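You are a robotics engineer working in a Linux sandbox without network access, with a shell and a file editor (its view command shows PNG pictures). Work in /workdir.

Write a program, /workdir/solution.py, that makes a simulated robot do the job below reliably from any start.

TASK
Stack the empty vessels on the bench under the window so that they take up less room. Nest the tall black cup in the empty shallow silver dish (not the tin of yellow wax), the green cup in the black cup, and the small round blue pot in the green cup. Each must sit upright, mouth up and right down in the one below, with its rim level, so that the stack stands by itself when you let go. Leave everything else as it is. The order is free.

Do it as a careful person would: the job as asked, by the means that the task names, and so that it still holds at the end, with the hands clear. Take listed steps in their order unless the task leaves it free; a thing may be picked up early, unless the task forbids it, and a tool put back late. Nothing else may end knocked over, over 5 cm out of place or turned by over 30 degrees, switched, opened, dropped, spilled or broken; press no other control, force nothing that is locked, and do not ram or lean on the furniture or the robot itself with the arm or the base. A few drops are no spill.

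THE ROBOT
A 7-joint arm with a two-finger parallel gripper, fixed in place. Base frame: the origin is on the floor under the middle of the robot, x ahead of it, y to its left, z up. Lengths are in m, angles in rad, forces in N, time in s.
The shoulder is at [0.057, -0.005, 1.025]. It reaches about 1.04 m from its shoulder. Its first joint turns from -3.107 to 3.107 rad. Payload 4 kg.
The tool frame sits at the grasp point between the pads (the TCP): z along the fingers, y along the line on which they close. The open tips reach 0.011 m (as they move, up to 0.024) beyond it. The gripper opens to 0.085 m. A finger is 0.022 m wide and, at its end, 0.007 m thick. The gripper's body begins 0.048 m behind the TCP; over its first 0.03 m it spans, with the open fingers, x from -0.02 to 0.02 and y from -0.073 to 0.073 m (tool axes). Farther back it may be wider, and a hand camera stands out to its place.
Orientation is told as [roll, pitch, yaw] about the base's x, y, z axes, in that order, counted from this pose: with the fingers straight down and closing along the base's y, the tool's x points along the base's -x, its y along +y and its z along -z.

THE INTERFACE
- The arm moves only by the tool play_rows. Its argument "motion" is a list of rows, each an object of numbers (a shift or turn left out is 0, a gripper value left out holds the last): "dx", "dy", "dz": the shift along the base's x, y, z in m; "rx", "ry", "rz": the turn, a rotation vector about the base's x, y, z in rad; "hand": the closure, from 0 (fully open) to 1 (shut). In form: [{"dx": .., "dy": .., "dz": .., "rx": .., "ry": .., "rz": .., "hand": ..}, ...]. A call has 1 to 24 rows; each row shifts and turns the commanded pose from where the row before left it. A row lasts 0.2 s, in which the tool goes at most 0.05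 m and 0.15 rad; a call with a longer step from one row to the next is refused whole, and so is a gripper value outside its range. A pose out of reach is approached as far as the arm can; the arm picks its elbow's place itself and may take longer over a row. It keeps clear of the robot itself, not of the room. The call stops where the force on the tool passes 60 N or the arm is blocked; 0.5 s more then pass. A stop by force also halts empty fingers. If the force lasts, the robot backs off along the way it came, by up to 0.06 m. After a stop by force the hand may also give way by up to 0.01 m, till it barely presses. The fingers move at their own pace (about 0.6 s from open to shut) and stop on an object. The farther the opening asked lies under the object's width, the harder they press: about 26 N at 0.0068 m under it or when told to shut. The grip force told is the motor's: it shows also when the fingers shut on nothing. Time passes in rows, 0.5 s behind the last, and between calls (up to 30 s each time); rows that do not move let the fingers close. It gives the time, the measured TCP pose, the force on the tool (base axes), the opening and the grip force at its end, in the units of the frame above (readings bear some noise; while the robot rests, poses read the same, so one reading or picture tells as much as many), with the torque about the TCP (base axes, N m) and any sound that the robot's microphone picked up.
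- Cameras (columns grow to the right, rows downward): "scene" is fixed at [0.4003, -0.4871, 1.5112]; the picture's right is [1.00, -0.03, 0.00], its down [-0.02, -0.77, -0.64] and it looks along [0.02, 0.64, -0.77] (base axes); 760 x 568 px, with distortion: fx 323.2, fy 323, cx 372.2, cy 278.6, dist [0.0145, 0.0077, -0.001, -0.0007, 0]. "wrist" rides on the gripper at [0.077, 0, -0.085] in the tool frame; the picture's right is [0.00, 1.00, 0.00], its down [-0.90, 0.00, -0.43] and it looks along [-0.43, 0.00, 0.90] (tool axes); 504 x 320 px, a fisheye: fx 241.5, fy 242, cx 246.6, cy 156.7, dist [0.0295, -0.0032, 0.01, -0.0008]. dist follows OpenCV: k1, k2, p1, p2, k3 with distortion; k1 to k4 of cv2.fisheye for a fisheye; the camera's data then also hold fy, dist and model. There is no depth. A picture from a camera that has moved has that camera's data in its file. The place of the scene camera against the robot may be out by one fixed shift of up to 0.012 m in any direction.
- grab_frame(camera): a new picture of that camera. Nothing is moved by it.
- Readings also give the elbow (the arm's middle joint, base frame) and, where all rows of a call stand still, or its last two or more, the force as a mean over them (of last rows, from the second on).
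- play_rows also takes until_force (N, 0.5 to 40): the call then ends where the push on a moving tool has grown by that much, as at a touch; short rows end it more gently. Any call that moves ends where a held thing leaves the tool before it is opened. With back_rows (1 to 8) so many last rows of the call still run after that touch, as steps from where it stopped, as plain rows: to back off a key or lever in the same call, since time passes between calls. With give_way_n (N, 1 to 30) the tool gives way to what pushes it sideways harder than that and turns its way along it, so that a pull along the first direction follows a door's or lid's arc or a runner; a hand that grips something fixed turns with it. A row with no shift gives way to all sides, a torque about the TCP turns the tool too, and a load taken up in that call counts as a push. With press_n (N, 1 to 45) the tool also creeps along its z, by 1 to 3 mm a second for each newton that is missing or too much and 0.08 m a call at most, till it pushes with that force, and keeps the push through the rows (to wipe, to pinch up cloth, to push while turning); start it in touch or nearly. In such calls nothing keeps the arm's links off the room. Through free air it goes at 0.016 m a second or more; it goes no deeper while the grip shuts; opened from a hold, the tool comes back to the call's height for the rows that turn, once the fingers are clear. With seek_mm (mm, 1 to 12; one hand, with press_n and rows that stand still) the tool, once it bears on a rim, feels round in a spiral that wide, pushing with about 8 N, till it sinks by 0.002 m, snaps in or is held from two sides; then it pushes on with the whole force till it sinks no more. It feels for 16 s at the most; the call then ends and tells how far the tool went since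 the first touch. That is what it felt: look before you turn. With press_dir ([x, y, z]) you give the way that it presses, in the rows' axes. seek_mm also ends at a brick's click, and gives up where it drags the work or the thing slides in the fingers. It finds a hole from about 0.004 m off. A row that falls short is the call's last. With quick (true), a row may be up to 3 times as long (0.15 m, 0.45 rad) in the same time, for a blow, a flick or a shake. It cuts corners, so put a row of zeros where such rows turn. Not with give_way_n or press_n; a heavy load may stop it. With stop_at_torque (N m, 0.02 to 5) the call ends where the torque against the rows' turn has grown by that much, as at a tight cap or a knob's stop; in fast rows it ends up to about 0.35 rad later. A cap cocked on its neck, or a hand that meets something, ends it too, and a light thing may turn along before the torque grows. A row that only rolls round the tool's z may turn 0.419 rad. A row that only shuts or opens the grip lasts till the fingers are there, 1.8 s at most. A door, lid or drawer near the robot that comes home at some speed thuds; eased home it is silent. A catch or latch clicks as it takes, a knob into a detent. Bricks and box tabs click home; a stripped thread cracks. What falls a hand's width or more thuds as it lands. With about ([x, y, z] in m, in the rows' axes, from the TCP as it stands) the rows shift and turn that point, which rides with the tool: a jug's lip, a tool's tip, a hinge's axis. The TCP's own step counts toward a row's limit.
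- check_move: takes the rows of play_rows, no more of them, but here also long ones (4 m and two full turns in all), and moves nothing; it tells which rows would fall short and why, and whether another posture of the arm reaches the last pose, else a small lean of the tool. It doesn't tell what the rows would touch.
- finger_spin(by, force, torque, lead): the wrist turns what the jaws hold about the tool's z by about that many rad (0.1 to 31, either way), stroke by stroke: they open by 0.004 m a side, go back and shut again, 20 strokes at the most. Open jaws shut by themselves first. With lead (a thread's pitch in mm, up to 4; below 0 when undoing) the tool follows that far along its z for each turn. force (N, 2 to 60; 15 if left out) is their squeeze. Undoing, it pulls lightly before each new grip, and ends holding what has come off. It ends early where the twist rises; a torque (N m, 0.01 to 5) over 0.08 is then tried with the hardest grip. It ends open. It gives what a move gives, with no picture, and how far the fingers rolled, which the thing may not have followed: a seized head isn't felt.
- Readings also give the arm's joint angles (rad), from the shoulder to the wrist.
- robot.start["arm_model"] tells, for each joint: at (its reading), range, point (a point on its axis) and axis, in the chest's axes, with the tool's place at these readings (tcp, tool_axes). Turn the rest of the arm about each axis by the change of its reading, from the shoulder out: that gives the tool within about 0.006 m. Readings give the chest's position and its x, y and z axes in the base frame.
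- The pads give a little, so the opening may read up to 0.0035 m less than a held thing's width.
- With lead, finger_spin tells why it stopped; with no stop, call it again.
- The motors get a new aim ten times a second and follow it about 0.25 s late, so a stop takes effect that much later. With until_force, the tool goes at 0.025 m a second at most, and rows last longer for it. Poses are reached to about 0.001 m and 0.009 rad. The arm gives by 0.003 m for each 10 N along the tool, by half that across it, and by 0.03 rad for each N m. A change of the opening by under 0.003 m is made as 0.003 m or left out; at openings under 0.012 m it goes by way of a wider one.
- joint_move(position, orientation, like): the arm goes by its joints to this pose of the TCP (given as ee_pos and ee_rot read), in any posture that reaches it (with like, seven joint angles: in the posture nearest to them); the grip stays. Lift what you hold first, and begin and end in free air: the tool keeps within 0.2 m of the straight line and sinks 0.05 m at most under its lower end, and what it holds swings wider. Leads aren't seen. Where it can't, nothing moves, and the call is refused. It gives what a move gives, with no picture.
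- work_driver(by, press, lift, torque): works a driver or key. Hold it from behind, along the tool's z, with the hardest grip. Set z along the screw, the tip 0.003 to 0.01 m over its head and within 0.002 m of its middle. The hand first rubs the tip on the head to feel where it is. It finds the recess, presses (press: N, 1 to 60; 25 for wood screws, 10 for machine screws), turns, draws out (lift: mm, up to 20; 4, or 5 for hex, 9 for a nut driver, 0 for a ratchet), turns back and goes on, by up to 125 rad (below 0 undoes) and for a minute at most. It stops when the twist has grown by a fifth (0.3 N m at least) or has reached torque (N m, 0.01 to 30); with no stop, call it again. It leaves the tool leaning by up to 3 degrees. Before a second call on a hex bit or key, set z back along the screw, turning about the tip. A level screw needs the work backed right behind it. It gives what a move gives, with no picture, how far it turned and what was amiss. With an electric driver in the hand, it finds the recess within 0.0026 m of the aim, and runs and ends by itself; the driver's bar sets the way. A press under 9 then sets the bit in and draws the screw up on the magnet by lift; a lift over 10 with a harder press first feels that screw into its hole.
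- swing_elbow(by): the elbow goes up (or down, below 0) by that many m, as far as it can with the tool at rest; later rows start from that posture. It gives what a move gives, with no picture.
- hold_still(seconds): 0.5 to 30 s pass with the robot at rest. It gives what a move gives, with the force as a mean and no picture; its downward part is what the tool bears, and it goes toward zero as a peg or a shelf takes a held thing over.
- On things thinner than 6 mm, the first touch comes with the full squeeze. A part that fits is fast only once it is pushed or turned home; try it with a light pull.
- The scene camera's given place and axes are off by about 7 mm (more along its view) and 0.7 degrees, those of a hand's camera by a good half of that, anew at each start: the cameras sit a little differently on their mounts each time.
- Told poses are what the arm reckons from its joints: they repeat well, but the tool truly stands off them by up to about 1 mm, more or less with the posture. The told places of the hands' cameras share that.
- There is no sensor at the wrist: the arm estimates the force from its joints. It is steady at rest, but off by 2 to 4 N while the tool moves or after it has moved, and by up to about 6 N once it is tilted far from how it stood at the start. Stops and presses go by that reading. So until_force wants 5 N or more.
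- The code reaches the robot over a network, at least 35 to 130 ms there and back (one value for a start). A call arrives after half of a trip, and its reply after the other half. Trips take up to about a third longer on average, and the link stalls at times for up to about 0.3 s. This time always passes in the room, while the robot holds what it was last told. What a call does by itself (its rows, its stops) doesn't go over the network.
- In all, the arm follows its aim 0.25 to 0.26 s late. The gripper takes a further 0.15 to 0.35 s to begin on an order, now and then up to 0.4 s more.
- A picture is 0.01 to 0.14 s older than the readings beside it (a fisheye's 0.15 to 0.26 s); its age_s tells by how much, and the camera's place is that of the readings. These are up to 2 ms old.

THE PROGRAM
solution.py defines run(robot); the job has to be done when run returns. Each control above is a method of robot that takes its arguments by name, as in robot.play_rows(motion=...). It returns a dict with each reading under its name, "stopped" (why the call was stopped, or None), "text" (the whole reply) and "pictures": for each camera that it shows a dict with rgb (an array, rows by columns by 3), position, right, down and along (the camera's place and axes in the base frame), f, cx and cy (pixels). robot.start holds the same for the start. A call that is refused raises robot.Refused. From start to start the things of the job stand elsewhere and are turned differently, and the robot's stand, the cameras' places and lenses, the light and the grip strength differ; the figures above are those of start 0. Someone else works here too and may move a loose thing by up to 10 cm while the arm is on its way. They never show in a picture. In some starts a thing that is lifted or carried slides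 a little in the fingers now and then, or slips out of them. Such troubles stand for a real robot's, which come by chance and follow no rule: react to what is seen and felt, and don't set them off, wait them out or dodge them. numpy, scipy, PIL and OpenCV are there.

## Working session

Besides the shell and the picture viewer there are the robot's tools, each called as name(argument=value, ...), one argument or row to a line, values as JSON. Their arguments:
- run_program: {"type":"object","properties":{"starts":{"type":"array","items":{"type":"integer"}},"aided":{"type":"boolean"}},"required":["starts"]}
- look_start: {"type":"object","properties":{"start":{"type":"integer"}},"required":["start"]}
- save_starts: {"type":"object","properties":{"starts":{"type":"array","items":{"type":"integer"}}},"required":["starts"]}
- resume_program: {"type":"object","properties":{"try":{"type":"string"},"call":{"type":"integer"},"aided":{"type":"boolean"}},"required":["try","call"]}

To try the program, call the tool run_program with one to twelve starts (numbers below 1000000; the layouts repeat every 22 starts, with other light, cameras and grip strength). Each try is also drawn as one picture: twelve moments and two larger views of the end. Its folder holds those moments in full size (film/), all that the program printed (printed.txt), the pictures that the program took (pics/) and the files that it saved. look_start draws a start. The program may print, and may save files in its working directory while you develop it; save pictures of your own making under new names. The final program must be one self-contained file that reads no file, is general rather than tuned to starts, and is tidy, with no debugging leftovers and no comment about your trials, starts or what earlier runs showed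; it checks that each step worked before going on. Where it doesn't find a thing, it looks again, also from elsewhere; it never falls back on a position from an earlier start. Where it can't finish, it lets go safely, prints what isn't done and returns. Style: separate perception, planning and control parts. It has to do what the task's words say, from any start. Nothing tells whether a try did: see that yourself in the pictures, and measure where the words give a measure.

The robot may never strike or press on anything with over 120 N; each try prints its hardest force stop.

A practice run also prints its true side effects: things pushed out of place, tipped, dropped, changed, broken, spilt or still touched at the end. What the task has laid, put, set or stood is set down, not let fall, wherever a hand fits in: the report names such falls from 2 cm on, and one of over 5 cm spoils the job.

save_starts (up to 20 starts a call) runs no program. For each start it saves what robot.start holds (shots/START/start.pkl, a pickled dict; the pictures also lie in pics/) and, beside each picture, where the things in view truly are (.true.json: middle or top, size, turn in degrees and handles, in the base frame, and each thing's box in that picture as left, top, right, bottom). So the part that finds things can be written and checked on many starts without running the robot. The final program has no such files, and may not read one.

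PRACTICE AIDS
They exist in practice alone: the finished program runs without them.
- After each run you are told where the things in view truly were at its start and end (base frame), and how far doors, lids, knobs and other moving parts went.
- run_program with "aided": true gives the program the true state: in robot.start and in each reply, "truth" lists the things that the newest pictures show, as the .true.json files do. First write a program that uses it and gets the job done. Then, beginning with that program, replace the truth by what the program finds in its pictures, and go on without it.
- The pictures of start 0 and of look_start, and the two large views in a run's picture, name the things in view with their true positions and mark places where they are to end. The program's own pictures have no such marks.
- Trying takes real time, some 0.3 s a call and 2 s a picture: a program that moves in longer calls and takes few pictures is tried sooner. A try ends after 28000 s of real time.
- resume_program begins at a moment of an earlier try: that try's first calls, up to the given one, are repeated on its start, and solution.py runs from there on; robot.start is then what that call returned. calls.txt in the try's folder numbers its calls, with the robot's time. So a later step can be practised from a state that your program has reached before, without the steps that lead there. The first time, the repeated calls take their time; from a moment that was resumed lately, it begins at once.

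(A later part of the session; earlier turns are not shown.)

```bash
cd /workdir && sed -n 800,1200p solution.py
```

```text
        Misses are places where a close look has shown nothing; they count for less.
        """
        grid = level_grid(*AREA)
        worth = (apart(grid, SHOULDER) > 0.22) & (apart(grid, SHOULDER) < 0.74)
        for place in misses:
            worth = worth * np.where(apart(grid, place) < 0.04, 0.7, 1.0)
        scene = View(self.arm.picture("scene"))
        hints, directions = {}, []
        for vessel in wanted:
            for z in self.heights(vessel):
                scores = rim_map(scene, vessel, grid, z) * worth
                hints[vessel, z] = ndimage.maximum_filter(scores, round(0.07 / CELL))
                directions.append(bearing(peak(scores, grid, z)[1]))
        for first, last in (np.clip([min(directions), max(directions) + 0.1], *BEARINGS), BEARINGS):
            views = self.sweep(first, last)
            clear = best_rims(views, hints, grid, worth, CLEAR)
            self.rims.update(clear)
            missing = [vessel for vessel in wanted if vessel not in clear]
            if not missing:
                return
        faint = best_rims(views, hints, grid, worth, FAINT)
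        for vessel in missing:
            if vessel in self.rims and self.stand_up(vessel, views):
                continue
            if vessel not in faint:
                raise Stuck(f"can't find the {vessel.label}")
            self.rims[vessel] = faint[vessel]

    def sweep(self, first, last):
        """Takes pictures along the ring between two bearings, and maps the mixer from them."""
        arm, views = self.arm, []
        try:
            self.travel(ring_pose(first, arm.position[2], arm.wrist_angle))
        except Setback as setback:
            if "robot's body" not in str(setback):
                raise
            arm.go_by_joints(ring_pose(first, RING_Z, arm.wrist_angle))
        for direction in np.linspace(first, last, math.ceil((last - first) / 0.36) + 1):
            self.travel(ring_pose(direction))
            views.append(self.view())
            self.mixer.add(views[-1])
        if last > FREE_BEARING:
            self.travel(ring_pose(FREE_BEARING))
        arm.untwist()
        return views

    def glance(self, vessel, least=SURE):
        """Looks for the vessel round where it was; keeps what was seen and tells whether it could be measured."""
        view, expected = self.view(), self.rims[vessel]
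        sightings = [spot_rim(view, vessel, at_height(expected, z), 0.13) for z in self.heights(vessel)]
        score, rough = sightings[0]
        if score < SURE or apart(rough, expected) > 0.025:
            score, rough = max(sightings, key=lambda sighting: sighting[0])
        if score < LIKELY:
            return False
        self.rims[vessel] = rough
        rim = fit_rim(view, vessel, rough, unknowns=2 if vessel is DISH else 3)
        if max(score, spot_rim(view, vessel, rim, 0.004)[0]) < least:
            return False
        if rough[2] == vessel.standing and rim[2] - vessel.standing < (0.012 if self.height_errors else 0.02):
            if vessel in (BLACK, GREEN):    # their rims tell their distance best
                self.height_errors.append(self.height_error + rim[2] - vessel.standing)
            rim[2] = vessel.standing
        self.rims[vessel], self.measured[vessel] = at_height(rim, max(rim[2], vessel.standing)), view
        return True

    def inspect(self, vessel):
        """Measures the vessel from above; follows it if it was moved, and searches anew if it is gone."""
        misses = []
        while True:
            for _ in range(4):
                expected = self.rims[vessel]
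                self.travel(within_reach(look_pose(vessel, expected, self.choose_grip(vessel))))
                measured = self.glance(vessel)
                if np.linalg.norm(self.rims[vessel] - expected) < 0.02:
                    break
            if not measured:
                self.travel(overhead_pose(self.rims[vessel]))
            if measured or self.glance(vessel):
                return
            if len(misses) == 3:
                raise Stuck(f"can't make out the {vessel.label}")
            misses.append(self.rims[vessel])
            self.survey([vessel], misses)

    def check_hold(self):
        """Measures how the held vessel hangs; gives the picture, in which it then masks what lies behind."""
        vessel, view = self.held, self.view()
        if not self.arm.pinching:
            raise Setback(f"the {vessel.label} slipped out")
        score, rim = spot_rim(view, vessel, self.held_rim, 0.014, least_shown=0.4, by_colour=False)
        if score < FAINT:
            raise Setback(f"the {vessel.label} hangs askew")
        rim = fit_rim(view, vessel, rim)
        view.held = (vessel, rim)
        height = min(rim[2], self.held_rim[2])      # it can't climb in the fingers, though a tilted rim seems to
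        self.hold = (at_height(rim, height) - self.arm.position) @ self.arm.axes
        return view

    def sits_in(self, vessel, target):
        """Whether the vessel, whose level rim was just measured, stands right down in the target."""
        view, rim = self.measured[vessel], self.rims[vessel]
        if apart(rim, self.rims[target]) > WITHIN or not -0.012 < rim[2] - vessel.nested < vessel.play:
            return False
        if target is not DISH:
            return True
        view.held = (vessel, rim)   # the dish's floor is too thin to tell by height: its rim must show round the foot
        return spot_rim(view, DISH, at_height(rim, DISH.standing), 0.01, least_shown=0.25, by_colour=False)[0] >= LIKELY

    def sunk(self, vessel, rim):
        """Whether a rim is so deep in the stack that the fingers can't take its wall."""
        stack = self.rims[self.stack[-1]]
        return apart(rim, stack) < WITHIN and rim[2] < self.stack[-1].nested + vessel.bite

    # Moving

    def others(self, vessel):
        return {v: rim for v, rim in self.rims.items() if v is not vessel}

    def place_in_stack(self, vessel):
        """Where the vessel's rim belongs."""
        return at_height(self.rims[self.stack[-1]], vessel.nested)

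    def choose_grip(self, vessel, lugs=None):
        """The best grip where the vessel stands, on a wall that also suits the stack if it has yet to go there."""
        def option(wall):
            cost, grip = best_grip(vessel, self.rims[vessel], wall, self.mixer, self.others(vessel), lugs, self.tried)
            if vessel not in self.stack:
                cost += self.grip_over_stack(vessel, wall)[0]
            return cost, grip
        return min(option(1), option(-1), key=lambda entry: entry[0])[1]

    def grip_over_stack(self, vessel, wall):
        return best_grip(vessel, self.place_in_stack(vessel), wall, self.mixer, self.others(vessel))

    def travel(self, goal):
        load = (self.held, self.hold) if self.held else None
        way = route(self.arm.pose, goal, self.mixer, self.others(self.held), load)
        self.arm.move(way, step=0.028 if load else 0.04, opening=None if load else OPENING)

    def take(self, vessel, rim, pinch, put_back):
        """Feels its way into the pinch and shuts the fingers on the wall."""
        arm = self.arm
        if arm.feel(pinch) and arm.position[2] > pinch.position[2] + 0.003:
            raise Setback(f"the fingers met the rim of the {vessel.label}")
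        arm.grip(0.0)
        if not arm.pinching:
            raise Setback(f"the fingers missed the {vessel.label}")
        self.held, self.hold, self.put_back = vessel, (rim - arm.position) @ arm.axes, put_back

    def pick(self, vessel):
        """Pinches the vessel's wall and lifts it a little."""
        arm, rim = self.arm, self.rims[vessel]
        grip = self.choose_grip(vessel, lug_direction(self.measured[vessel], vessel, rim) if vessel.lugs else None)
        self.tried.append(grip)
        pinch = pinch_pose(vessel, rim, grip)
        arm.move([look_pose(vessel, rim, grip), pinch.shifted(-0.05 * pinch.axes[:, 2])])
        if not self.glance(vessel, FAINT) or apart(self.rims[vessel], rim) > 0.02:
            raise Setback(f"the {vessel.label} is not where it was")
        pinch = pinch_pose(vessel, self.rims[vessel], grip)
        arm.move([pinch.shifted(-(vessel.bite + 0.012) * pinch.axes[:, 2])])
        self.take(vessel, self.rims[vessel], pinch, put_back=pinch)
        self.wall = grip.wall
        self.homes.setdefault(vessel, rim)
        arm.move([pinch.shifted(0.02 * UP)], step=0.012)
        self.check_hold()
        if FINGER_TIP - self.hold[2] < 0.005:
            raise Setback(f"the {vessel.label} slid to the finger tips")
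        self.tried.clear()

    def holding_pose(self, rim, grip):
        """The pose that brings the held vessel's rim there, upright."""
        return Pose(rim, grip.yaw, grip.wall * self.held.taper).bringing(self.hold)

    def line_up(self, target):
        """Brings the held vessel just over the target's mouth; gives the pose that seats it."""
        vessel, expected = self.held, at_height(self.rims[target], target.nested)
        _, grip = self.grip_over_stack(vessel, self.wall)
        self.travel(self.holding_pose(expected + (vessel.height + 0.022) * UP, grip))
        view = self.check_hold()
        score, rim = spot_rim(view, target, expected, 0.012, least_shown=0.3, by_colour=False)
        if score < FAINT:
            self.measured.clear()
            raise Setback(f"the {target.label} is not where it was")
        rim = fit_rim(view, target, rim, unknowns=2)
        self.rims[target] = (rim + expected) / 2 if apart(rim, expected) < 0.005 else rim
        return self.holding_pose(self.place_in_stack(vessel) - vessel.aside * grip.side, grip)

    def place(self, target):
        """Lowers the held vessel into the target until it bears, and lets go; tries beside that if it meets the rim."""
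        arm, vessel = self.arm, self.held
        for nudge in NUDGES:
            seated = self.line_up(target).bringing(nudge)
            above = seated.at_height(arm.position[2])
            arm.move([above])
            touched = arm.feel(seated.shifted(-0.015 * UP))
            if not arm.pinching:
                raise Setback(f"the {vessel.label} slipped out")
            if touched and arm.position[2] - seated.position[2] < vessel.play:
                break
            arm.move([above], step=0.015)
        else:
            self.measured.clear()
            raise Setback(f"the {vessel.label} does not go into the {target.label}")
        if vessel.twist:
            self.settle(vessel, arm.pose.shifted(0.004 * UP), self.rims[target])
        self.let_go(vessel, self.place_in_stack(vessel))

    def settle(self, vessel, pose, rim):
        """Twists the vessel down until the fingers, at a pose just over the rim below, no longer find its wall."""
        arm = self.arm
        for _ in range(7):
            arm.grip(vessel.release)
            arm.move([pose])
            arm.grip(0.0)
            if not arm.pinching:
                return
            arm.move([p.shifted(0.003 * UP) for p in (pose, pose.turned(vessel.twist, rim))], step=0.003)
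        raise Setback(f"the {vessel.label} does not go right down")

    def work_down(self, vessel):
        """Settles a vessel that seems to stand proud in the stack."""
        arm, seated = self.arm, at_height(self.rims[vessel], vessel.nested)
        pose = pinch_pose(vessel, seated + (vessel.bite + 0.004) * UP, self.choose_grip(vessel))
        arm.move([pose.shifted(0.03 * UP)])
        if arm.feel(pose):
            raise Setback(f"the fingers met the rim of the {vessel.label}")
        self.settle(vessel, pose, seated)
        self.let_go(vessel, seated)

    def let_go(self, vessel, rim):
        """Opens the fingers a little and draws them out upwards; the vessel's rim is then expected there."""
        arm = self.arm
        arm.grip(vessel.release)
        self.held, self.rims[vessel] = None, rim
        arm.move([arm.pose.at_height(max(arm.position[2] + 0.03, rim[2] + 0.09))], step=0.02)

    def stand_up(self, vessel, views):
        """Rights the vessel if it lies on its side near where it was; tells whether it was found so and could be."""
        lying = spot_lying(views, vessel, self.rims[vessel], 0.3)
        if lying.score < LIKELY or not 0.25 < apart(lying.middle, SHOULDER) < 0.72:
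            return False
        self.travel(overhead_pose(lying.middle))
        view = self.view()
        upright, _ = spot_rim(view, vessel, at_height(lying.middle, vessel.standing), 0.04)
        lying = spot_lying([view], vessel, lying.middle, 0.06)
        if upright >= CLEAR or lying.score < FALLEN:
            return False
        return (vessel in self.homes and self.take_home(vessel, lying)) or self.roll_up(vessel, lying)

    def right(self, vessel):
        """Takes the vessel back to where it stood if it leans in or against the stack, or stands on top of it."""
        arm, stack = self.arm, self.rims[self.stack[-1]]
        _, grip = self.grip_over_stack(vessel, self.wall)
        above = within_reach(look_pose(vessel, stack + vessel.height * UP, grip))
        arm.move([within_reach(arm.pose.at_height(above.position[2]))])
        self.travel(above)
        views = [self.view(), *self.sweep(bearing(stack) - 0.25, bearing(stack))]
        leaning = spot_leaning(views, vessel, stack)
        on_top = leaning.rim[2] > vessel.nested + vessel.play + 0.008
        if leaning.score >= FALLEN and (on_top or leaning.tilt > 0.25) and not self.sunk(vessel, leaning.rim):
            self.take_home(vessel, leaning)
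            self.measured.clear()

    def take_home(self, vessel, fallen):
        """Stands a leaning or lying vessel where it first stood; tells whether the hand could get at it."""
        others = self.others(vessel)
        for pinch in side_pinches(vessel, fallen, self.mixer, others):
            approach = pinch.shifted(-0.055 * pinch.axes[:, 2])
            put_back = righting_pose(fallen, pinch, self.homes[vessel], self.mixer, others)
            if self.arm.reaches([approach, pinch, put_back]):
                break
        else:
            return False
        self.rims[vessel] = fallen.rim + vessel.radius * math.sin(fallen.tilt) * UP
        self.travel(approach)
        self.take(vessel, fallen.rim, pinch, put_back)
        self.arm.move([pinch.shifted(0.03 * UP)], step=0.01)
        self.set_down()
        return True

    def roll_up(self, vessel, lying):
        """Bears on a lying vessel and rolls it over its foot; tells whether there was room for the hand."""
        arm, along = self.arm, heading(lying.direction)
        pose, pivot = over_foot(vessel, lying)
        way = tipping_arc(pose, pivot, along)
        way.append(way[-1].shifted(-0.05 * along))
        if max(crowding(p, self.mixer, self.others(vessel)) for p in way) > CROWDED:
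            return False
        self.rims[vessel] = at_height(pivot - vessel.foot_radius * along, vessel.standing)
        arm.move([pose.at_height(arm.position[2]), pose.shifted(0.02 * UP)], opening=STRADDLE)
        if arm.feel(pose.shifted(-0.012 * UP)):
            arm.bear(10)
            arm.move(tipping_arc(arm.pose, pivot, along), step=0.003, press_n=10)
            arm.feel(way[-1])
        arm.move([arm.pose.at_height(BENCH_Z + 0.2)], step=0.02)
        return True

    def set_down(self):
        arm, vessel = self.arm, self.held
        if apart(arm.position, self.put_back.position) > 0.01:
            self.travel(self.put_back.shifted(0.02 * UP))
        arm.feel(self.put_back.shifted(-0.008 * UP))
        self.let_go(vessel, self.resting_place(vessel))

    def recover(self):
        """Ends with an empty hand above the bench; a vessel that is still held is set down where it stood."""
        arm, vessel = self.arm, self.held
        if vessel is None:
            arm.grip(OPENING)
            arm.move([arm.pose.at_height(max(arm.position[2], BENCH_Z + 0.18))], step=0.02)
        elif arm.pinching:
            self.set_down()
        else:
            self.astray = 3 if apart(self.held_rim, self.place_in_stack(vessel)) < 0.13 else 0
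            self.let_go(vessel, self.resting_place(vessel))
            arm.wait(1.0)

    def resting_place(self, vessel):
        """Where the rim comes to rest if the vessel leaves the fingers here: in the stack or on the bench."""
        rim, nested = self.held_rim, self.place_in_stack(vessel)
        return nested if apart(rim, nested) < WITHIN else at_height(rim, vessel.standing)

    # The job

    def check_stack(self):
        """Measures the top of the stack, which may have been moved as a whole or knocked apart."""
        *lower, top = self.stack
        self.inspect(top)
        before = dict(self.rims)
        self.rims.update({v: at_height(self.rims[top], self.rims[v][2]) for v in lower})
        if lower and not self.sits_in(top, lower[-1]):
            self.stack, self.rims, self.measured = lower, before, {}

    def advance(self):
        """Takes the next step: counts the next vessel as nested if it is seen to be, and else puts it in."""
        target, vessel = self.stack[-1], VESSELS[len(self.stack)]
        if self.astray:
            self.astray -= 1
            self.right(vessel)
            self.astray = 0
        if target not in self.measured:
            return self.check_stack()
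        self.inspect(vessel)
        rim = self.rims[vessel]
        if self.sits_in(vessel, target):
            if vessel.twist and rim[2] > vessel.nested + 0.004:
                self.work_down(vessel)
            self.stack.append(vessel)
        elif self.sunk(vessel, rim):
            raise Stuck(f"the {vessel.label} sits askew where the fingers can't take it again")
        else:
            self.pick(vessel)
            self.place(target)

    def do(self):
        for _ in range(ROUNDS):
            try:
                if len(self.rims) < len(VESSELS):
                    self.survey(VESSELS)
                self.advance()
            except Setback as setback:
                print(f"Trying again: {setback}.")
                self.recover()
            if len(self.stack) == len(VESSELS):
                return
        raise Stuck("too many setbacks")

    def withdraw(self):
        self.recover()
        self.travel(ring_pose(bearing(self.arm.position), self.arm.position[2], self.arm.wrist_angle))


def run(robot):
    job = Job(robot)
    try:
        job.do()
    except (Stuck, Setback, robot.Refused) as trouble:
        print(f"Stopping: {trouble}.")
    try:
        job.withdraw()
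    except (Setback, robot.Refused) as trouble:
        print(f"The hand could not withdraw: {trouble}.")
    for target, vessel in zip(VESSELS, VESSELS[1:]):
        print(f"{'Done' if vessel in job.stack else 'Not done'}: the {vessel.label} in the {target.label}.")
```

View /workdir/runs/066_start6010/film.png

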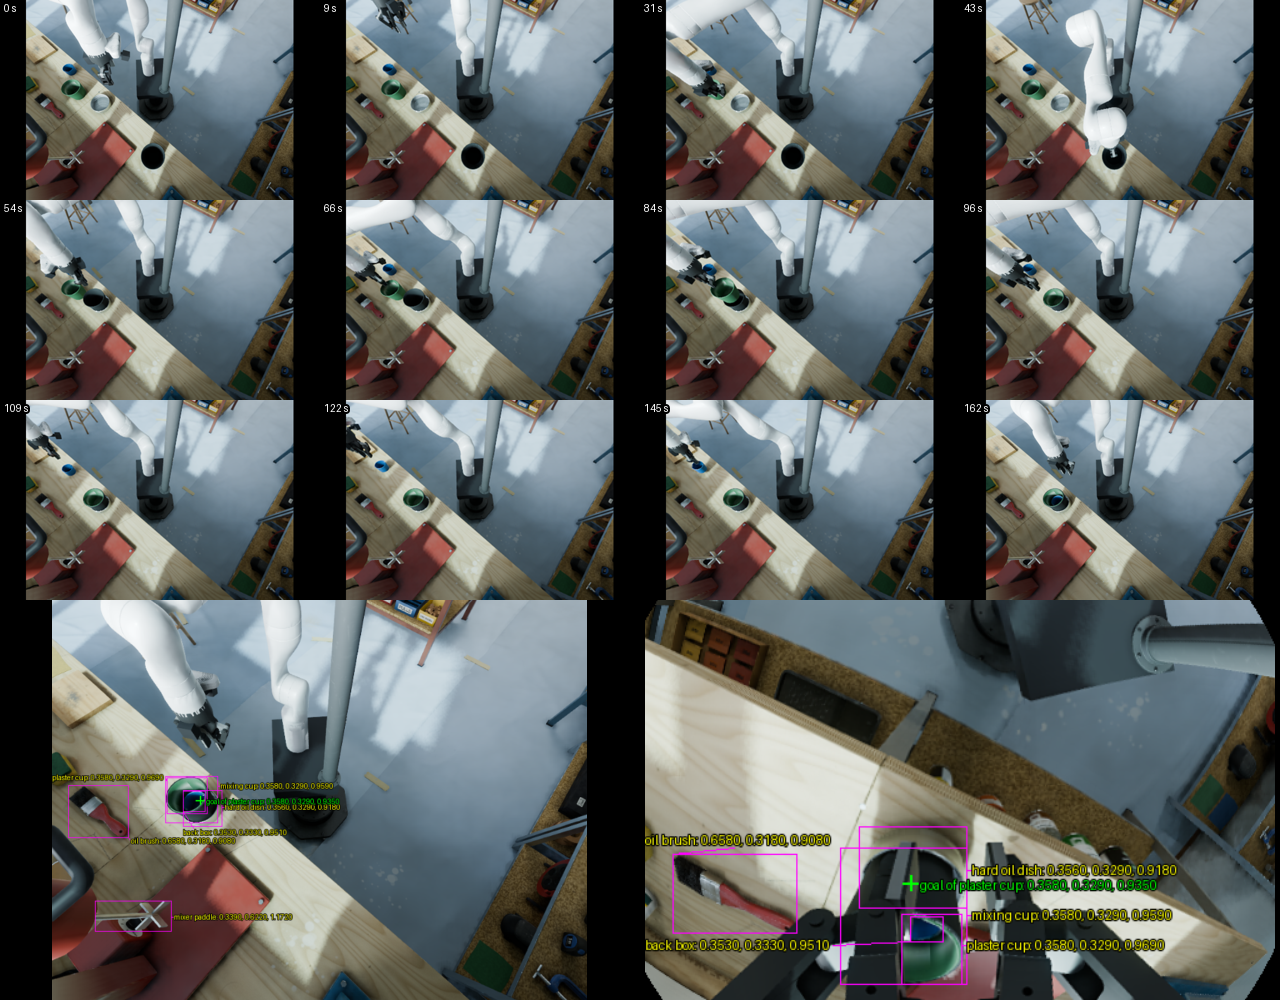

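run_program(
  starts=[6012,6013,6014,6015,6016,6017,6018,6019,6020,6021,6022,6023],
)

```text
start 6012: the program ran to its end; ended at 105 s after 71 calls; force stops 0; side effects: none; picture: runs/067_start6012/film.png
truly, at the start (base frame, m): mixing cup middle [0.295, 0.394, 0.955], turned -36.0 degrees; hard oil dish middle [0.439, 0.467, 0.918], turned 98.0 degrees; plaster cup middle [0.407, 0.277, 0.945], turned -135.0 degrees; back box middle [0.63, 0.097, 0.923], turned 129.0 degrees; mixer paddle middle [0.269, 0.622, 1.172], turned to 0.0 degrees (shut 0.0, open 360.0); filler mixer head middle [0.289, 0.643, 1.394], slid to 0.0 (shut 0.0, open 0.17)
truly, at the end (base frame, m): mixing cup middle [0.44, 0.467, 0.959], turned -48.0 degrees; hard oil dish middle [0.439, 0.468, 0.918], turned 98.0 degrees; plaster cup middle [0.44, 0.467, 0.969], turned -125.0 degrees; back box middle [0.441, 0.467, 0.951], turned 165.0 degrees; oil brush middle [0.587, 0.318, 0.908], turned -41.0 degrees; mixer paddle middle [0.269, 0.622, 1.172], turned to 0.0 degrees (shut 0.0, open 360.0); filler mixer speed dial middle [0.387, 0.631, 0.98], turned to 0.0 degrees (shut 0.0, open 150.0)
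truly, parts that move: mixer paddle turns from 0 (shut) to 360 (open) degrees: 0 at the start, 0 to 0 on the way, 0 at the end; filler mixer head slides from 0 (shut) to 170 (open) mm: 0 at the start, 0 to 0 on the way, 0 at the end; filler mixer speed dial turns from 0 (shut) to 150 (open) degrees: 0 at the start, 0 to 0 on the way, 0 at the end; glass cleaner spray trigger turns from 0 (shut) to 20 (open) degrees: -0 at the start, -0 to -0 on the way, -0 at the end
Done: the black cup in the silver dish.
Done: the green cup in the black cup.
Done: the blue pot in the green cup.

start 6013: the program ran to its end; ended at 127 s after 90 calls; force stops 0; side effects: none; picture: runs/067_start6013/film.png
truly, at the start (base frame, m): mixing cup middle [0.375, 0.405, 0.955], turned 110.0 degrees; hard oil dish middle [0.371, 0.023, 0.918], turned -172.0 degrees; plaster cup middle [0.343, -0.259, 0.945], turned 110.0 degrees; back box middle [0.39, -0.418, 0.923], turned -94.0 degrees; oil brush middle [0.59, -0.19, 0.908], turned -86.0 degrees
truly, at the end (base frame, m): mixing cup middle [0.369, 0.023, 0.959], turned -22.0 degrees; hard oil dish middle [0.371, 0.024, 0.918], turned -172.0 degrees; plaster cup middle [0.369, 0.023, 0.969], turned 132.0 degrees; back box middle [0.369, 0.023, 0.951], turned -45.0 degrees; mixer paddle middle [0.58, 0.25, 1.172], turned to 0.0 degrees (shut 0.0, open 360.0); oil brush middle [0.59, -0.19, 0.908], turned -86.0 degrees; filler mixer speed dial middle [0.67, 0.172, 0.98], turned to 0.0 degrees (shut 0.0, open 150.0); open wax tin middle [0.75, -0.09, 0.914], turned -90.0 degrees
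truly, parts that move: filler mixer head slides from 0 (shut) to 170 (open) mm: 0 at the start, 0 to 0 on the way, 0 at the end; filler mixer speed dial turns from 0 (shut) to 150 (open) degrees: 0 at the start, 0 to 0 on the way, 0 at the end; mixer paddle turns from 0 (shut) to 360 (open) degrees: 0 at the start, 0 to 0 on the way, 0 at the end; paint shaker timer dial turns from 0 (shut) to 120 (open) degrees: 0 at the start, 0 to 0 on the way, 0 at the end; paint shaker stop button slides from 0 (shut) to 3 (open) mm: -0 at the start, -0 to -0 on the way, -0 at the end; paint shaker start button slides from 0 (shut) to 3 (open) mm: -0 at the start, -0 to -0 on the way, -0 at the end; paint shaker door turns from 0 (shut) to 110 (open) degrees: 0 at the start, 0 to 0 on the way, 0 at the end; glass cleaner spray trigger turns from 0 (shut) to 20 (open) degrees: -0 at the start, -0 to -0 on the way, -0 at the end
Trying again: the fingers met the rim of the green cup.
Done: the black cup in the silver dish.
Done: the green cup in the black cup.
Done: the blue pot in the green cup.

start 6014: the program ran to its end; ended at 113 s after 87 calls; force stops 0; side effects: none; picture: runs/067_start6014/film.png
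truly, at the start (base frame, m): mixing cup middle [0.403, 0.197, 0.955], turned 100.0 degrees; hard oil dish middle [0.565, 0.023, 0.918], turned 96.0 degrees; plaster cup middle [0.483, -0.12, 0.945], turned -7.0 degrees; back box middle [0.474, -0.308, 0.923], turned -129.0 degrees; oil brush middle [0.64, -0.19, 0.908], turned -86.0 degrees
truly, at the end (base frame, m): mixing cup middle [0.566, 0.022, 0.959], turned 78.0 degrees; hard oil dish middle [0.565, 0.024, 0.918], turned 97.0 degrees; plaster cup middle [0.565, 0.022, 0.969], turned 1.0 degrees; back box middle [0.566, 0.022, 0.951], turned -122.0 degrees; oil brush middle [0.64, -0.19, 0.908], turned -86.0 degrees; mixer paddle middle [0.63, 0.25, 1.172], turned to 0.0 degrees (shut 0.0, open 360.0); filler mixer speed dial middle [0.72, 0.172, 0.98], turned to 0.0 degrees (shut 0.0, open 150.0)
truly, parts that move: mixer paddle turns from 0 (shut) to 360 (open) degrees: 0 at the start, 0 to 0 on the way, 0 at the end; filler mixer head slides from 0 (shut) to 170 (open) mm: 0 at the start, 0 to 0 on the way, 0 at the end; filler mixer speed dial turns from 0 (shut) to 150 (open) degrees: 0 at the start, 0 to 0 on the way, 0 at the end; glass cleaner spray trigger turns from 0 (shut) to 20 (open) degrees: -0 at the start, -0 to -0 on the way, -0 at the end
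Trying again: the green cup hangs askew.
Done: the black cup in the silver dish.
Done: the green cup in the black cup.
Done: the blue pot in the green cup.

start 6015: the program ran to its end; ended at 144 s after 98 calls; force stops 0; side effects: none; picture: runs/067_start6015/film.png
truly, at the start (base frame, m): mixing cup middle [0.487, 0.433, 0.955], turned -52.0 degrees; hard oil dish middle [0.356, 0.108, 0.918], turned 17.0 degrees; plaster cup middle [0.463, -0.099, 0.945], turned 175.0 degrees; back box middle [0.357, -0.343, 0.923], turned 62.0 degrees; mixer paddle middle [0.58, 0.25, 1.172], turned to 0.0 degrees (shut 0.0, open 360.0); filler mixer head middle [0.609, 0.25, 1.394], slid to 0.0 (shut 0.0, open 0.17); oil brush middle [0.59, -0.19, 0.908], turned -86.0 degrees; filler mixer speed dial middle [0.67, 0.172, 0.98], turned to 0.0 degrees (shut 0.0, open 150.0)
truly, at the end (base frame, m): mixing cup middle [0.345, 0.111, 0.959], turned 38.0 degrees; hard oil dish middle [0.348, 0.111, 0.918], turned 16.0 degrees; plaster cup middle [0.345, 0.11, 0.969], turned -142.0 degrees; back box middle [0.344, 0.112, 0.951], turned 91.0 degrees; mixer paddle middle [0.58, 0.25, 1.172], turned to 0.0 degrees (shut 0.0, open 360.0); filler mixer speed dial middle [0.67, 0.172, 0.98], turned to 0.0 degrees (shut 0.0, open 150.0); oil brush middle [0.59, -0.19, 0.908], turned -86.0 degrees; filler mixer head middle [0.609, 0.25, 1.394], slid to 0.0 (shut 0.0, open 0.17)
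truly, parts that move: mixer paddle turns from 0 (shut) to 360 (open) degrees: 0 at the start, 0 to 0 on the way, 0 at the end; filler mixer head slides from 0 (shut) to 170 (open) mm: 0 at the start, 0 to 0 on the way, 0 at the end; filler mixer speed dial turns from 0 (shut) to 150 (open) degrees: 0 at the start, 0 to 0 on the way, 0 at the end; paint shaker stop button slides from 0 (shut) to 3 (open) mm: -0 at the start, -0 to -0 on the way, -0 at the end; paint shaker door turns from 0 (shut) to 110 (open) degrees: 0 at the start, 0 to 0 on the way, 0 at the end; paint shaker start button slides from 0 (shut) to 3 (open) mm: -0 at the start, -0 to -0 on the way, -0 at the end; glass cleaner spray trigger turns from 0 (shut) to 20 (open) degrees: -0 at the start, -0 to -0 on the way, -0 at the end
Trying again: the silver dish is not where it was.
Done: the black cup in the silver dish.
Done: the green cup in the black cup.
Done: the blue pot in the green cup.

start 6016: the program ran to its end; ended at 135 s after 106 calls; force stops 0; side effects: none; picture: runs/067_start6016/film.png
truly, at the start (base frame, m): mixing cup middle [0.301, 0.399, 0.955], turned -160.0 degrees; hard oil dish middle [0.392, 0.247, 0.918], turned 17.0 degrees; plaster cup middle [0.469, 0.115, 0.945], turned -122.0 degrees; back box middle [0.542, -0.086, 0.923], turned 158.0 degrees; mixer paddle middle [0.233, 0.587, 1.172], turned to 0.0 degrees (shut 0.0, open 360.0); filler mixer head middle [0.254, 0.608, 1.394], slid to 0.0 (shut 0.0, open 0.17); filler mixer speed dial middle [0.352, 0.595, 0.98], turned to 0.0 degrees (shut 0.0, open 150.0)
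truly, at the end (base frame, m): mixing cup middle [0.393, 0.25, 0.959], turned -179.0 degrees; hard oil dish middle [0.393, 0.247, 0.918], turned 17.0 degrees; plaster cup middle [0.392, 0.25, 0.969], turned -102.0 degrees; back box middle [0.387, 0.255, 0.951], turned -145.0 degrees; oil brush middle [0.552, 0.283, 0.908], turned -41.0 degrees; wax sponge middle [0.707, 0.127, 0.916]; mixer paddle middle [0.233, 0.587, 1.172], turned to 0.0 degrees (shut 0.0, open 360.0); filler mixer speed dial middle [0.352, 0.595, 0.98], turned to 0.0 degrees (shut 0.0, open 150.0)
truly, parts that move: mixer paddle turns from 0 (shut) to 360 (open) degrees: 0 at the start, 0 to 0 on the way, 0 at the end; filler mixer head slides from 0 (shut) to 170 (open) mm: 0 at the start, 0 to 0 on the way, 0 at the end; filler mixer speed dial turns from 0 (shut) to 150 (open) degrees: 0 at the start, 0 to 0 on the way, 0 at the end; glass cleaner spray trigger turns from 0 (shut) to 20 (open) degrees: -0 at the start, -0 to -0 on the way, -0 at the end
Trying again: the silver dish is not where it was.
Trying again: stopped in row 6: the held thing left the tool; the commanded pose is now the measured one.
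Done: the black cup in the silver dish.
Done: the green cup in the black cup.
Done: the blue pot in the green cup.

start 6017: the program ran to its end; ended at 108 s after 73 calls; force stops 0; side effects: none; picture: runs/067_start6017/film.png
truly, at the start (base frame, m): mixing cup middle [0.355, 0.257, 0.955], turned -95.0 degrees; hard oil dish middle [0.487, 0.051, 0.918], turned -109.0 degrees; plaster cup middle [0.425, -0.217, 0.945], turned 83.0 degrees; back box middle [0.363, -0.424, 0.923], turned -80.0 degrees; oil brush middle [0.59, -0.19, 0.908], turned -86.0 degrees
truly, at the end (base frame, m): mixing cup middle [0.485, 0.045, 0.959], turned -91.0 degrees; hard oil dish middle [0.486, 0.048, 0.918], turned -110.0 degrees; plaster cup middle [0.485, 0.046, 0.969], turned 115.0 degrees; back box middle [0.49, 0.044, 0.951], turned 3.0 degrees; mixer paddle middle [0.58, 0.25, 1.172], turned to 0.0 degrees (shut 0.0, open 360.0); oil brush middle [0.59, -0.19, 0.908], turned -86.0 degrees; filler mixer speed dial middle [0.67, 0.172, 0.98], turned to 0.0 degrees (shut 0.0, open 150.0); open wax tin middle [0.75, -0.129, 0.914], turned -90.0 degrees
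truly, parts that move: mixer paddle turns from 0 (shut) to 360 (open) degrees: 0 at the start, 0 to 0 on the way, 0 at the end; filler mixer head slides from 0 (shut) to 170 (open) mm: 0 at the start, 0 to 0 on the way, 0 at the end; filler mixer speed dial turns from 0 (shut) to 150 (open) degrees: 0 at the start, 0 to 0 on the way, 0 at the end; glass cleaner spray trigger turns from 0 (shut) to 20 (open) degrees: -0 at the start, -0 to -0 on the way, -0 at the end
Done: the black cup in the silver dish.
Done: the green cup in the black cup.
Done: the blue pot in the green cup.

start 6018: the program ran to its end; ended at 102 s after 74 calls; force stops 0; side effects: none; picture: runs/067_start6018/film.png
truly, at the start (base frame, m): mixing cup middle [0.306, 0.388, 0.955], turned 80.0 degrees; hard oil dish middle [0.395, 0.225, 0.918], turned 21.0 degrees; plaster cup middle [0.547, 0.13, 0.945], turned 30.0 degrees; back box middle [0.692, 0.058, 0.923], turned 147.0 degrees; mixer paddle middle [0.269, 0.622, 1.172], turned to 0.0 degrees (shut 0.0, open 360.0); filler mixer head middle [0.289, 0.643, 1.394], slid to 0.0 (shut 0.0, open 0.17); filler mixer speed dial middle [0.387, 0.631, 0.98], turned to 0.0 degrees (shut 0.0, open 150.0)
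truly, at the end (base frame, m): mixing cup middle [0.395, 0.22, 0.959], turned 54.0 degrees; hard oil dish middle [0.394, 0.223, 0.918], turned 22.0 degrees; plaster cup middle [0.395, 0.22, 0.969], turned 54.0 degrees; back box middle [0.394, 0.221, 0.951], turned 174.0 degrees; oil brush middle [0.587, 0.318, 0.908], turned -41.0 degrees
truly, parts that move: mixer paddle turns from 0 (shut) to 360 (open) degrees: 0 at the start, 0 to 0 on the way, 0 at the end; filler mixer head slides from 0 (shut) to 170 (open) mm: 0 at the start, 0 to 0 on the way, 0 at the end; filler mixer speed dial turns from 0 (shut) to 150 (open) degrees: 0 at the start, 0 to 0 on the way, 0 at the end; glass cleaner spray trigger turns from 0 (shut) to 20 (open) degrees: -0 at the start, -0 to -0 on the way, -0 at the end
Done: the black cup in the silver dish.
Done: the green cup in the black cup.
Done: the blue pot in the green cup.

start 6019: the program ran to its end; ended at 113 s after 78 calls; force stops 0; side effects: none; picture: runs/067_start6019/film.png
truly, at the start (base frame, m): mixing cup middle [0.438, 0.232, 0.955], turned 112.0 degrees; hard oil dish middle [0.413, 0.009, 0.918], turned -22.0 degrees; plaster cup middle [0.52, -0.289, 0.945], turned 7.0 degrees; back box middle [0.525, -0.456, 0.923], turned 28.0 degrees; mixer paddle middle [0.63, 0.25, 1.172], turned to 0.0 degrees (shut 0.0, open 360.0); filler mixer head middle [0.659, 0.25, 1.394], slid to 0.0 (shut 0.0, open 0.17); filler mixer speed dial middle [0.72, 0.172, 0.98], turned to 0.0 degrees (shut 0.0, open 150.0)
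truly, at the end (base frame, m): mixing cup middle [0.413, 0.004, 0.959], turned 129.0 degrees; hard oil dish middle [0.413, 0.007, 0.918], turned -21.0 degrees; plaster cup middle [0.414, 0.004, 0.969], turned 52.0 degrees; back box middle [0.417, 0.005, 0.951], turned 124.0 degrees; oil brush middle [0.64, -0.19, 0.908], turned -86.0 degrees; mixer paddle middle [0.63, 0.25, 1.172], turned to 0.0 degrees (shut 0.0, open 360.0); filler mixer speed dial middle [0.72, 0.172, 0.98], turned to 0.0 degrees (shut 0.0, open 150.0)
truly, parts that move: mixer paddle turns from 0 (shut) to 360 (open) degrees: 0 at the start, 0 to 0 on the way, 0 at the end; filler mixer head slides from 0 (shut) to 170 (open) mm: 0 at the start, 0 to 0 on the way, 0 at the end; filler mixer speed dial turns from 0 (shut) to 150 (open) degrees: 0 at the start, 0 to 0 on the way, 0 at the end; glass cleaner spray trigger turns from 0 (shut) to 20 (open) degrees: -0 at the start, -0 to -0 on the way, -0 at the end
Done: the black cup in the silver dish.
Done: the green cup in the black cup.
Done: the blue pot in the green cup.

start 6020: the program ran to its end; ended at 118 s after 85 calls; force stops 0; side effects: none; picture: runs/067_start6020/film.png
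truly, at the start (base frame, m): mixing cup middle [0.443, 0.177, 0.955], turned -10.0 degrees; hard oil dish middle [0.574, 0.01, 0.918], turned -73.0 degrees; plaster cup middle [0.437, -0.173, 0.945], turned 131.0 degrees; back box middle [0.395, -0.383, 0.923], turned 1.0 degrees; mixer paddle middle [0.63, 0.2, 1.172], turned to 0.0 degrees (shut 0.0, open 360.0); filler mixer head middle [0.659, 0.2, 1.394], slid to 0.0 (shut 0.0, open 0.17); filler mixer speed dial middle [0.72, 0.122, 0.98], turned to 0.0 degrees (shut 0.0, open 150.0)
truly, at the end (base frame, m): mixing cup middle [0.575, 0.012, 0.959], turned 0.0 degrees; hard oil dish middle [0.575, 0.011, 0.918], turned -73.0 degrees; plaster cup middle [0.575, 0.012, 0.969], turned 128.0 degrees; back box middle [0.573, 0.01, 0.951], turned 46.0 degrees; mixer paddle middle [0.63, 0.2, 1.172], turned to 0.0 degrees (shut 0.0, open 360.0); filler mixer speed dial middle [0.72, 0.122, 0.98], turned to 0.0 degrees (shut 0.0, open 150.0); oil brush middle [0.64, -0.24, 0.908], turned -86.0 degrees
truly, parts that move: mixer paddle turns from 0 (shut) to 360 (open) degrees: 0 at the start, 0 to 0 on the way, 0 at the end; filler mixer head slides from 0 (shut) to 170 (open) mm: 0 at the start, 0 to 0 on the way, 0 at the end; filler mixer speed dial turns from 0 (shut) to 150 (open) degrees: 0 at the start, 0 to 0 on the way, 0 at the end; glass cleaner spray trigger turns from 0 (shut) to 20 (open) degrees: -0 at the start, -0 to -0 on the way, -0 at the end
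Trying again: the green cup hangs askew.
Done: the black cup in the silver dish.
Done: the green cup in the black cup.
Done: the blue pot in the green cup.

start 6021: the program ran to its end; ended at 123 s after 86 calls; force stops 0; side effects: none; picture: runs/067_start6021/film.png
truly, at the start (base frame, m): mixing cup middle [0.432, 0.136, 0.955], turned -97.0 degrees; hard oil dish middle [0.464, 0.0, 0.918], turned -180.0 degrees; plaster cup middle [0.418, -0.196, 0.945], turned -73.0 degrees; back box middle [0.472, -0.473, 0.923], turned -25.0 degrees; mixer paddle middle [0.63, 0.2, 1.172], turned to 0.0 degrees (shut 0.0, open 360.0); oil brush middle [0.64, -0.24, 0.908], turned -86.0 degrees
truly, at the end (base frame, m): mixing cup middle [0.461, -0.001, 0.959], turned -82.0 degrees; hard oil dish middle [0.463, 0.0, 0.918], turned -180.0 degrees; plaster cup middle [0.461, -0.001, 0.969], turned -31.0 degrees; back box middle [0.462, 0.0, 0.951], turned 109.0 degrees; mixer paddle middle [0.63, 0.2, 1.172], turned to 0.0 degrees (shut 0.0, open 360.0); oil brush middle [0.64, -0.24, 0.908], turned -86.0 degrees; filler mixer speed dial middle [0.72, 0.122, 0.98], turned to 0.0 degrees (shut 0.0, open 150.0)
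truly, parts that move: mixer paddle turns from 0 (shut) to 360 (open) degrees: 0 at the start, 0 to 0 on the way, 0 at the end; filler mixer head slides from 0 (shut) to 170 (open) mm: 0 at the start, 0 to 0 on the way, 0 at the end; filler mixer speed dial turns from 0 (shut) to 150 (open) degrees: 0 at the start, 0 to 0 on the way, 0 at the end; glass cleaner spray trigger turns from 0 (shut) to 20 (open) degrees: -0 at the start, -0 to -0 on the way, -0 at the end
Trying again: the fingers missed the black cup.
Done: the black cup in the silver dish.
Done: the green cup in the black cup.
Done: the blue pot in the green cup.

start 6022: the program ran to its end; ended at 109 s after 76 calls; force stops 0; side effects: none; picture: runs/067_start6022/film.png
truly, at the start (base frame, m): mixing cup middle [0.416, 0.446, 0.955], turned 173.0 degrees; hard oil dish middle [0.361, 0.061, 0.918], turned -40.0 degrees; plaster cup middle [0.374, -0.193, 0.945], turned 56.0 degrees; back box middle [0.322, -0.368, 0.923], turned 4.0 degrees; mixer paddle middle [0.58, 0.25, 1.172], turned to 0.0 degrees (shut 0.0, open 360.0); filler mixer head middle [0.609, 0.25, 1.394], slid to 0.0 (shut 0.0, open 0.17); filler mixer speed dial middle [0.67, 0.172, 0.98], turned to 0.0 degrees (shut 0.0, open 150.0); oil brush middle [0.59, -0.19, 0.908], turned -86.0 degrees
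truly, at the end (base frame, m): mixing cup middle [0.36, 0.059, 0.959], turned -149.0 degrees; hard oil dish middle [0.362, 0.061, 0.918], turned -40.0 degrees; plaster cup middle [0.36, 0.059, 0.969], turned 108.0 degrees; back box middle [0.357, 0.061, 0.951], turned 78.0 degrees; mixer paddle middle [0.58, 0.25, 1.172], turned to 0.0 degrees (shut 0.0, open 360.0); filler mixer speed dial middle [0.67, 0.172, 0.98], turned to 0.0 degrees (shut 0.0, open 150.0); oil brush middle [0.59, -0.19, 0.908], turned -86.0 degrees; open wax tin middle [0.75, -0.081, 0.914], turned -90.0 degrees
truly, parts that move: mixer paddle turns from 0 (shut) to 360 (open) degrees: 0 at the start, 0 to 0 on the way, 0 at the end; filler mixer head slides from 0 (shut) to 170 (open) mm: 0 at the start, 0 to 0 on the way, 0 at the end; filler mixer speed dial turns from 0 (shut) to 150 (open) degrees: 0 at the start, 0 to 0 on the way, 0 at the end; paint shaker timer dial turns from 0 (shut) to 120 (open) degrees: 0 at the start, 0 to 0 on the way, 0 at the end; paint shaker stop button slides from 0 (shut) to 3 (open) mm: -0 at the start, -0 to -0 on the way, -0 at the end; paint shaker start button slides from 0 (shut) to 3 (open) mm: -0 at the start, -0 to -0 on the way, -0 at the end; paint shaker door turns from 0 (shut) to 110 (open) degrees: 0 at the start, 0 to 0 on the way, 0 at the end
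Done: the black cup in the silver dish.
Done: the green cup in the black cup.
Done: the blue pot in the green cup.

start 6023: the program ran to its end; ended at 109 s after 80 calls; force stops 0; side effects: none; picture: runs/067_start6023/film.png
truly, at the start (base frame, m): mixing cup middle [0.278, 0.291, 0.955], turned 137.0 degrees; hard oil dish middle [0.429, 0.445, 0.918], turned 175.0 degrees; plaster cup middle [0.473, 0.175, 0.945], turned -168.0 degrees; back box middle [0.614, 0.094, 0.923], turned 54.0 degrees; oil brush middle [0.622, 0.283, 0.908], turned -41.0 degrees; wax sponge middle [0.778, 0.127, 0.916]
truly, at the end (base frame, m): mixing cup middle [0.431, 0.448, 0.959], turned 137.0 degrees; hard oil dish middle [0.43, 0.446, 0.918], turned 175.0 degrees; plaster cup middle [0.431, 0.448, 0.969], turned -120.0 degrees; back box middle [0.426, 0.448, 0.951], turned 93.0 degrees; oil brush middle [0.622, 0.283, 0.908], turned -41.0 degrees; filler mixer speed dial middle [0.423, 0.595, 0.98], turned to 0.0 degrees (shut 0.0, open 150.0)
truly, parts that move: mixer paddle turns from 0 (shut) to 360 (open) degrees: 0 at the start, 0 to 0 on the way, 0 at the end; filler mixer speed dial turns from 0 (shut) to 150 (open) degrees: 0 at the start, 0 to 0 on the way, 0 at the end; glass cleaner spray trigger turns from 0 (shut) to 20 (open) degrees: -0 at the start, -0 to -0 on the way, -0 at the end
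Done: the black cup in the silver dish.
Done: the green cup in the black cup.
Done: the blue pot in the green cup.
```

View /workdir/runs/067_start6016/film.png

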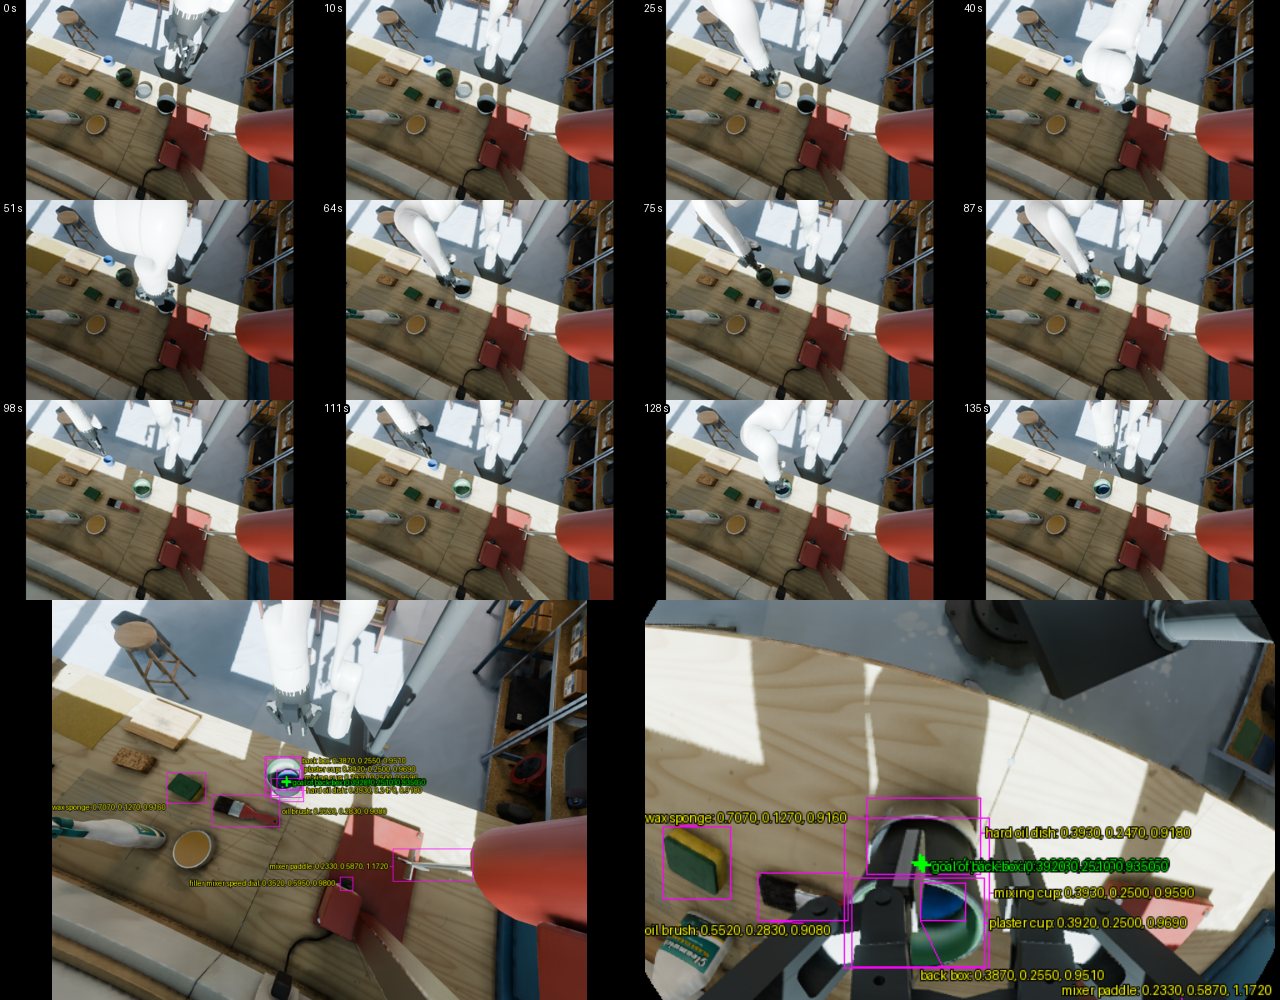

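```bash
cd /workdir && cmp solution.py dev/main_v7.py && echo same && grep -nE "open\(|truth|imwrite|pickle|np\.load|imread" solution.py; for d in runs/066_* runs/067_*; do n=$(grep -c "Trying again" $d/printed.txt); [ $n -gt 0 ] && echo "$d: $(grep 'Trying again' $d/printed.txt | cut -c15-70 | tr '\n' '|')"; done
```

```text
same
runs/066_start6001: the fingers met the rim of the black cup.|stopped in row 4: the held thing left the tool; the comm|
runs/066_start6003: the black cup slid to the finger tips.|
runs/066_start6007: stopped in row 14: the held thing left the tool; the com|
runs/066_start6008: stopped in row 5: the held thing left the tool; the comm|
runs/066_start6009: the fingers missed the black cup.|
runs/066_start6010: stopped in row 5: the held thing left the tool; the comm|the blue pot slipped out.|the blue pot hangs askew.|stopped in row 5: the held thing left the tool; the comm|
runs/067_start6013: the fingers met the rim of the green cup.|
runs/067_start6014: the green cup hangs askew.|
runs/067_start6015: the silver dish is not where it was.|
runs/067_start6016: the silver dish is not where it was.|stopped in row 6: the held thing left the tool; the comm|
runs/067_start6020: the green cup hangs askew.|
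runs/067_start6021: the fingers missed the black cup.|
```

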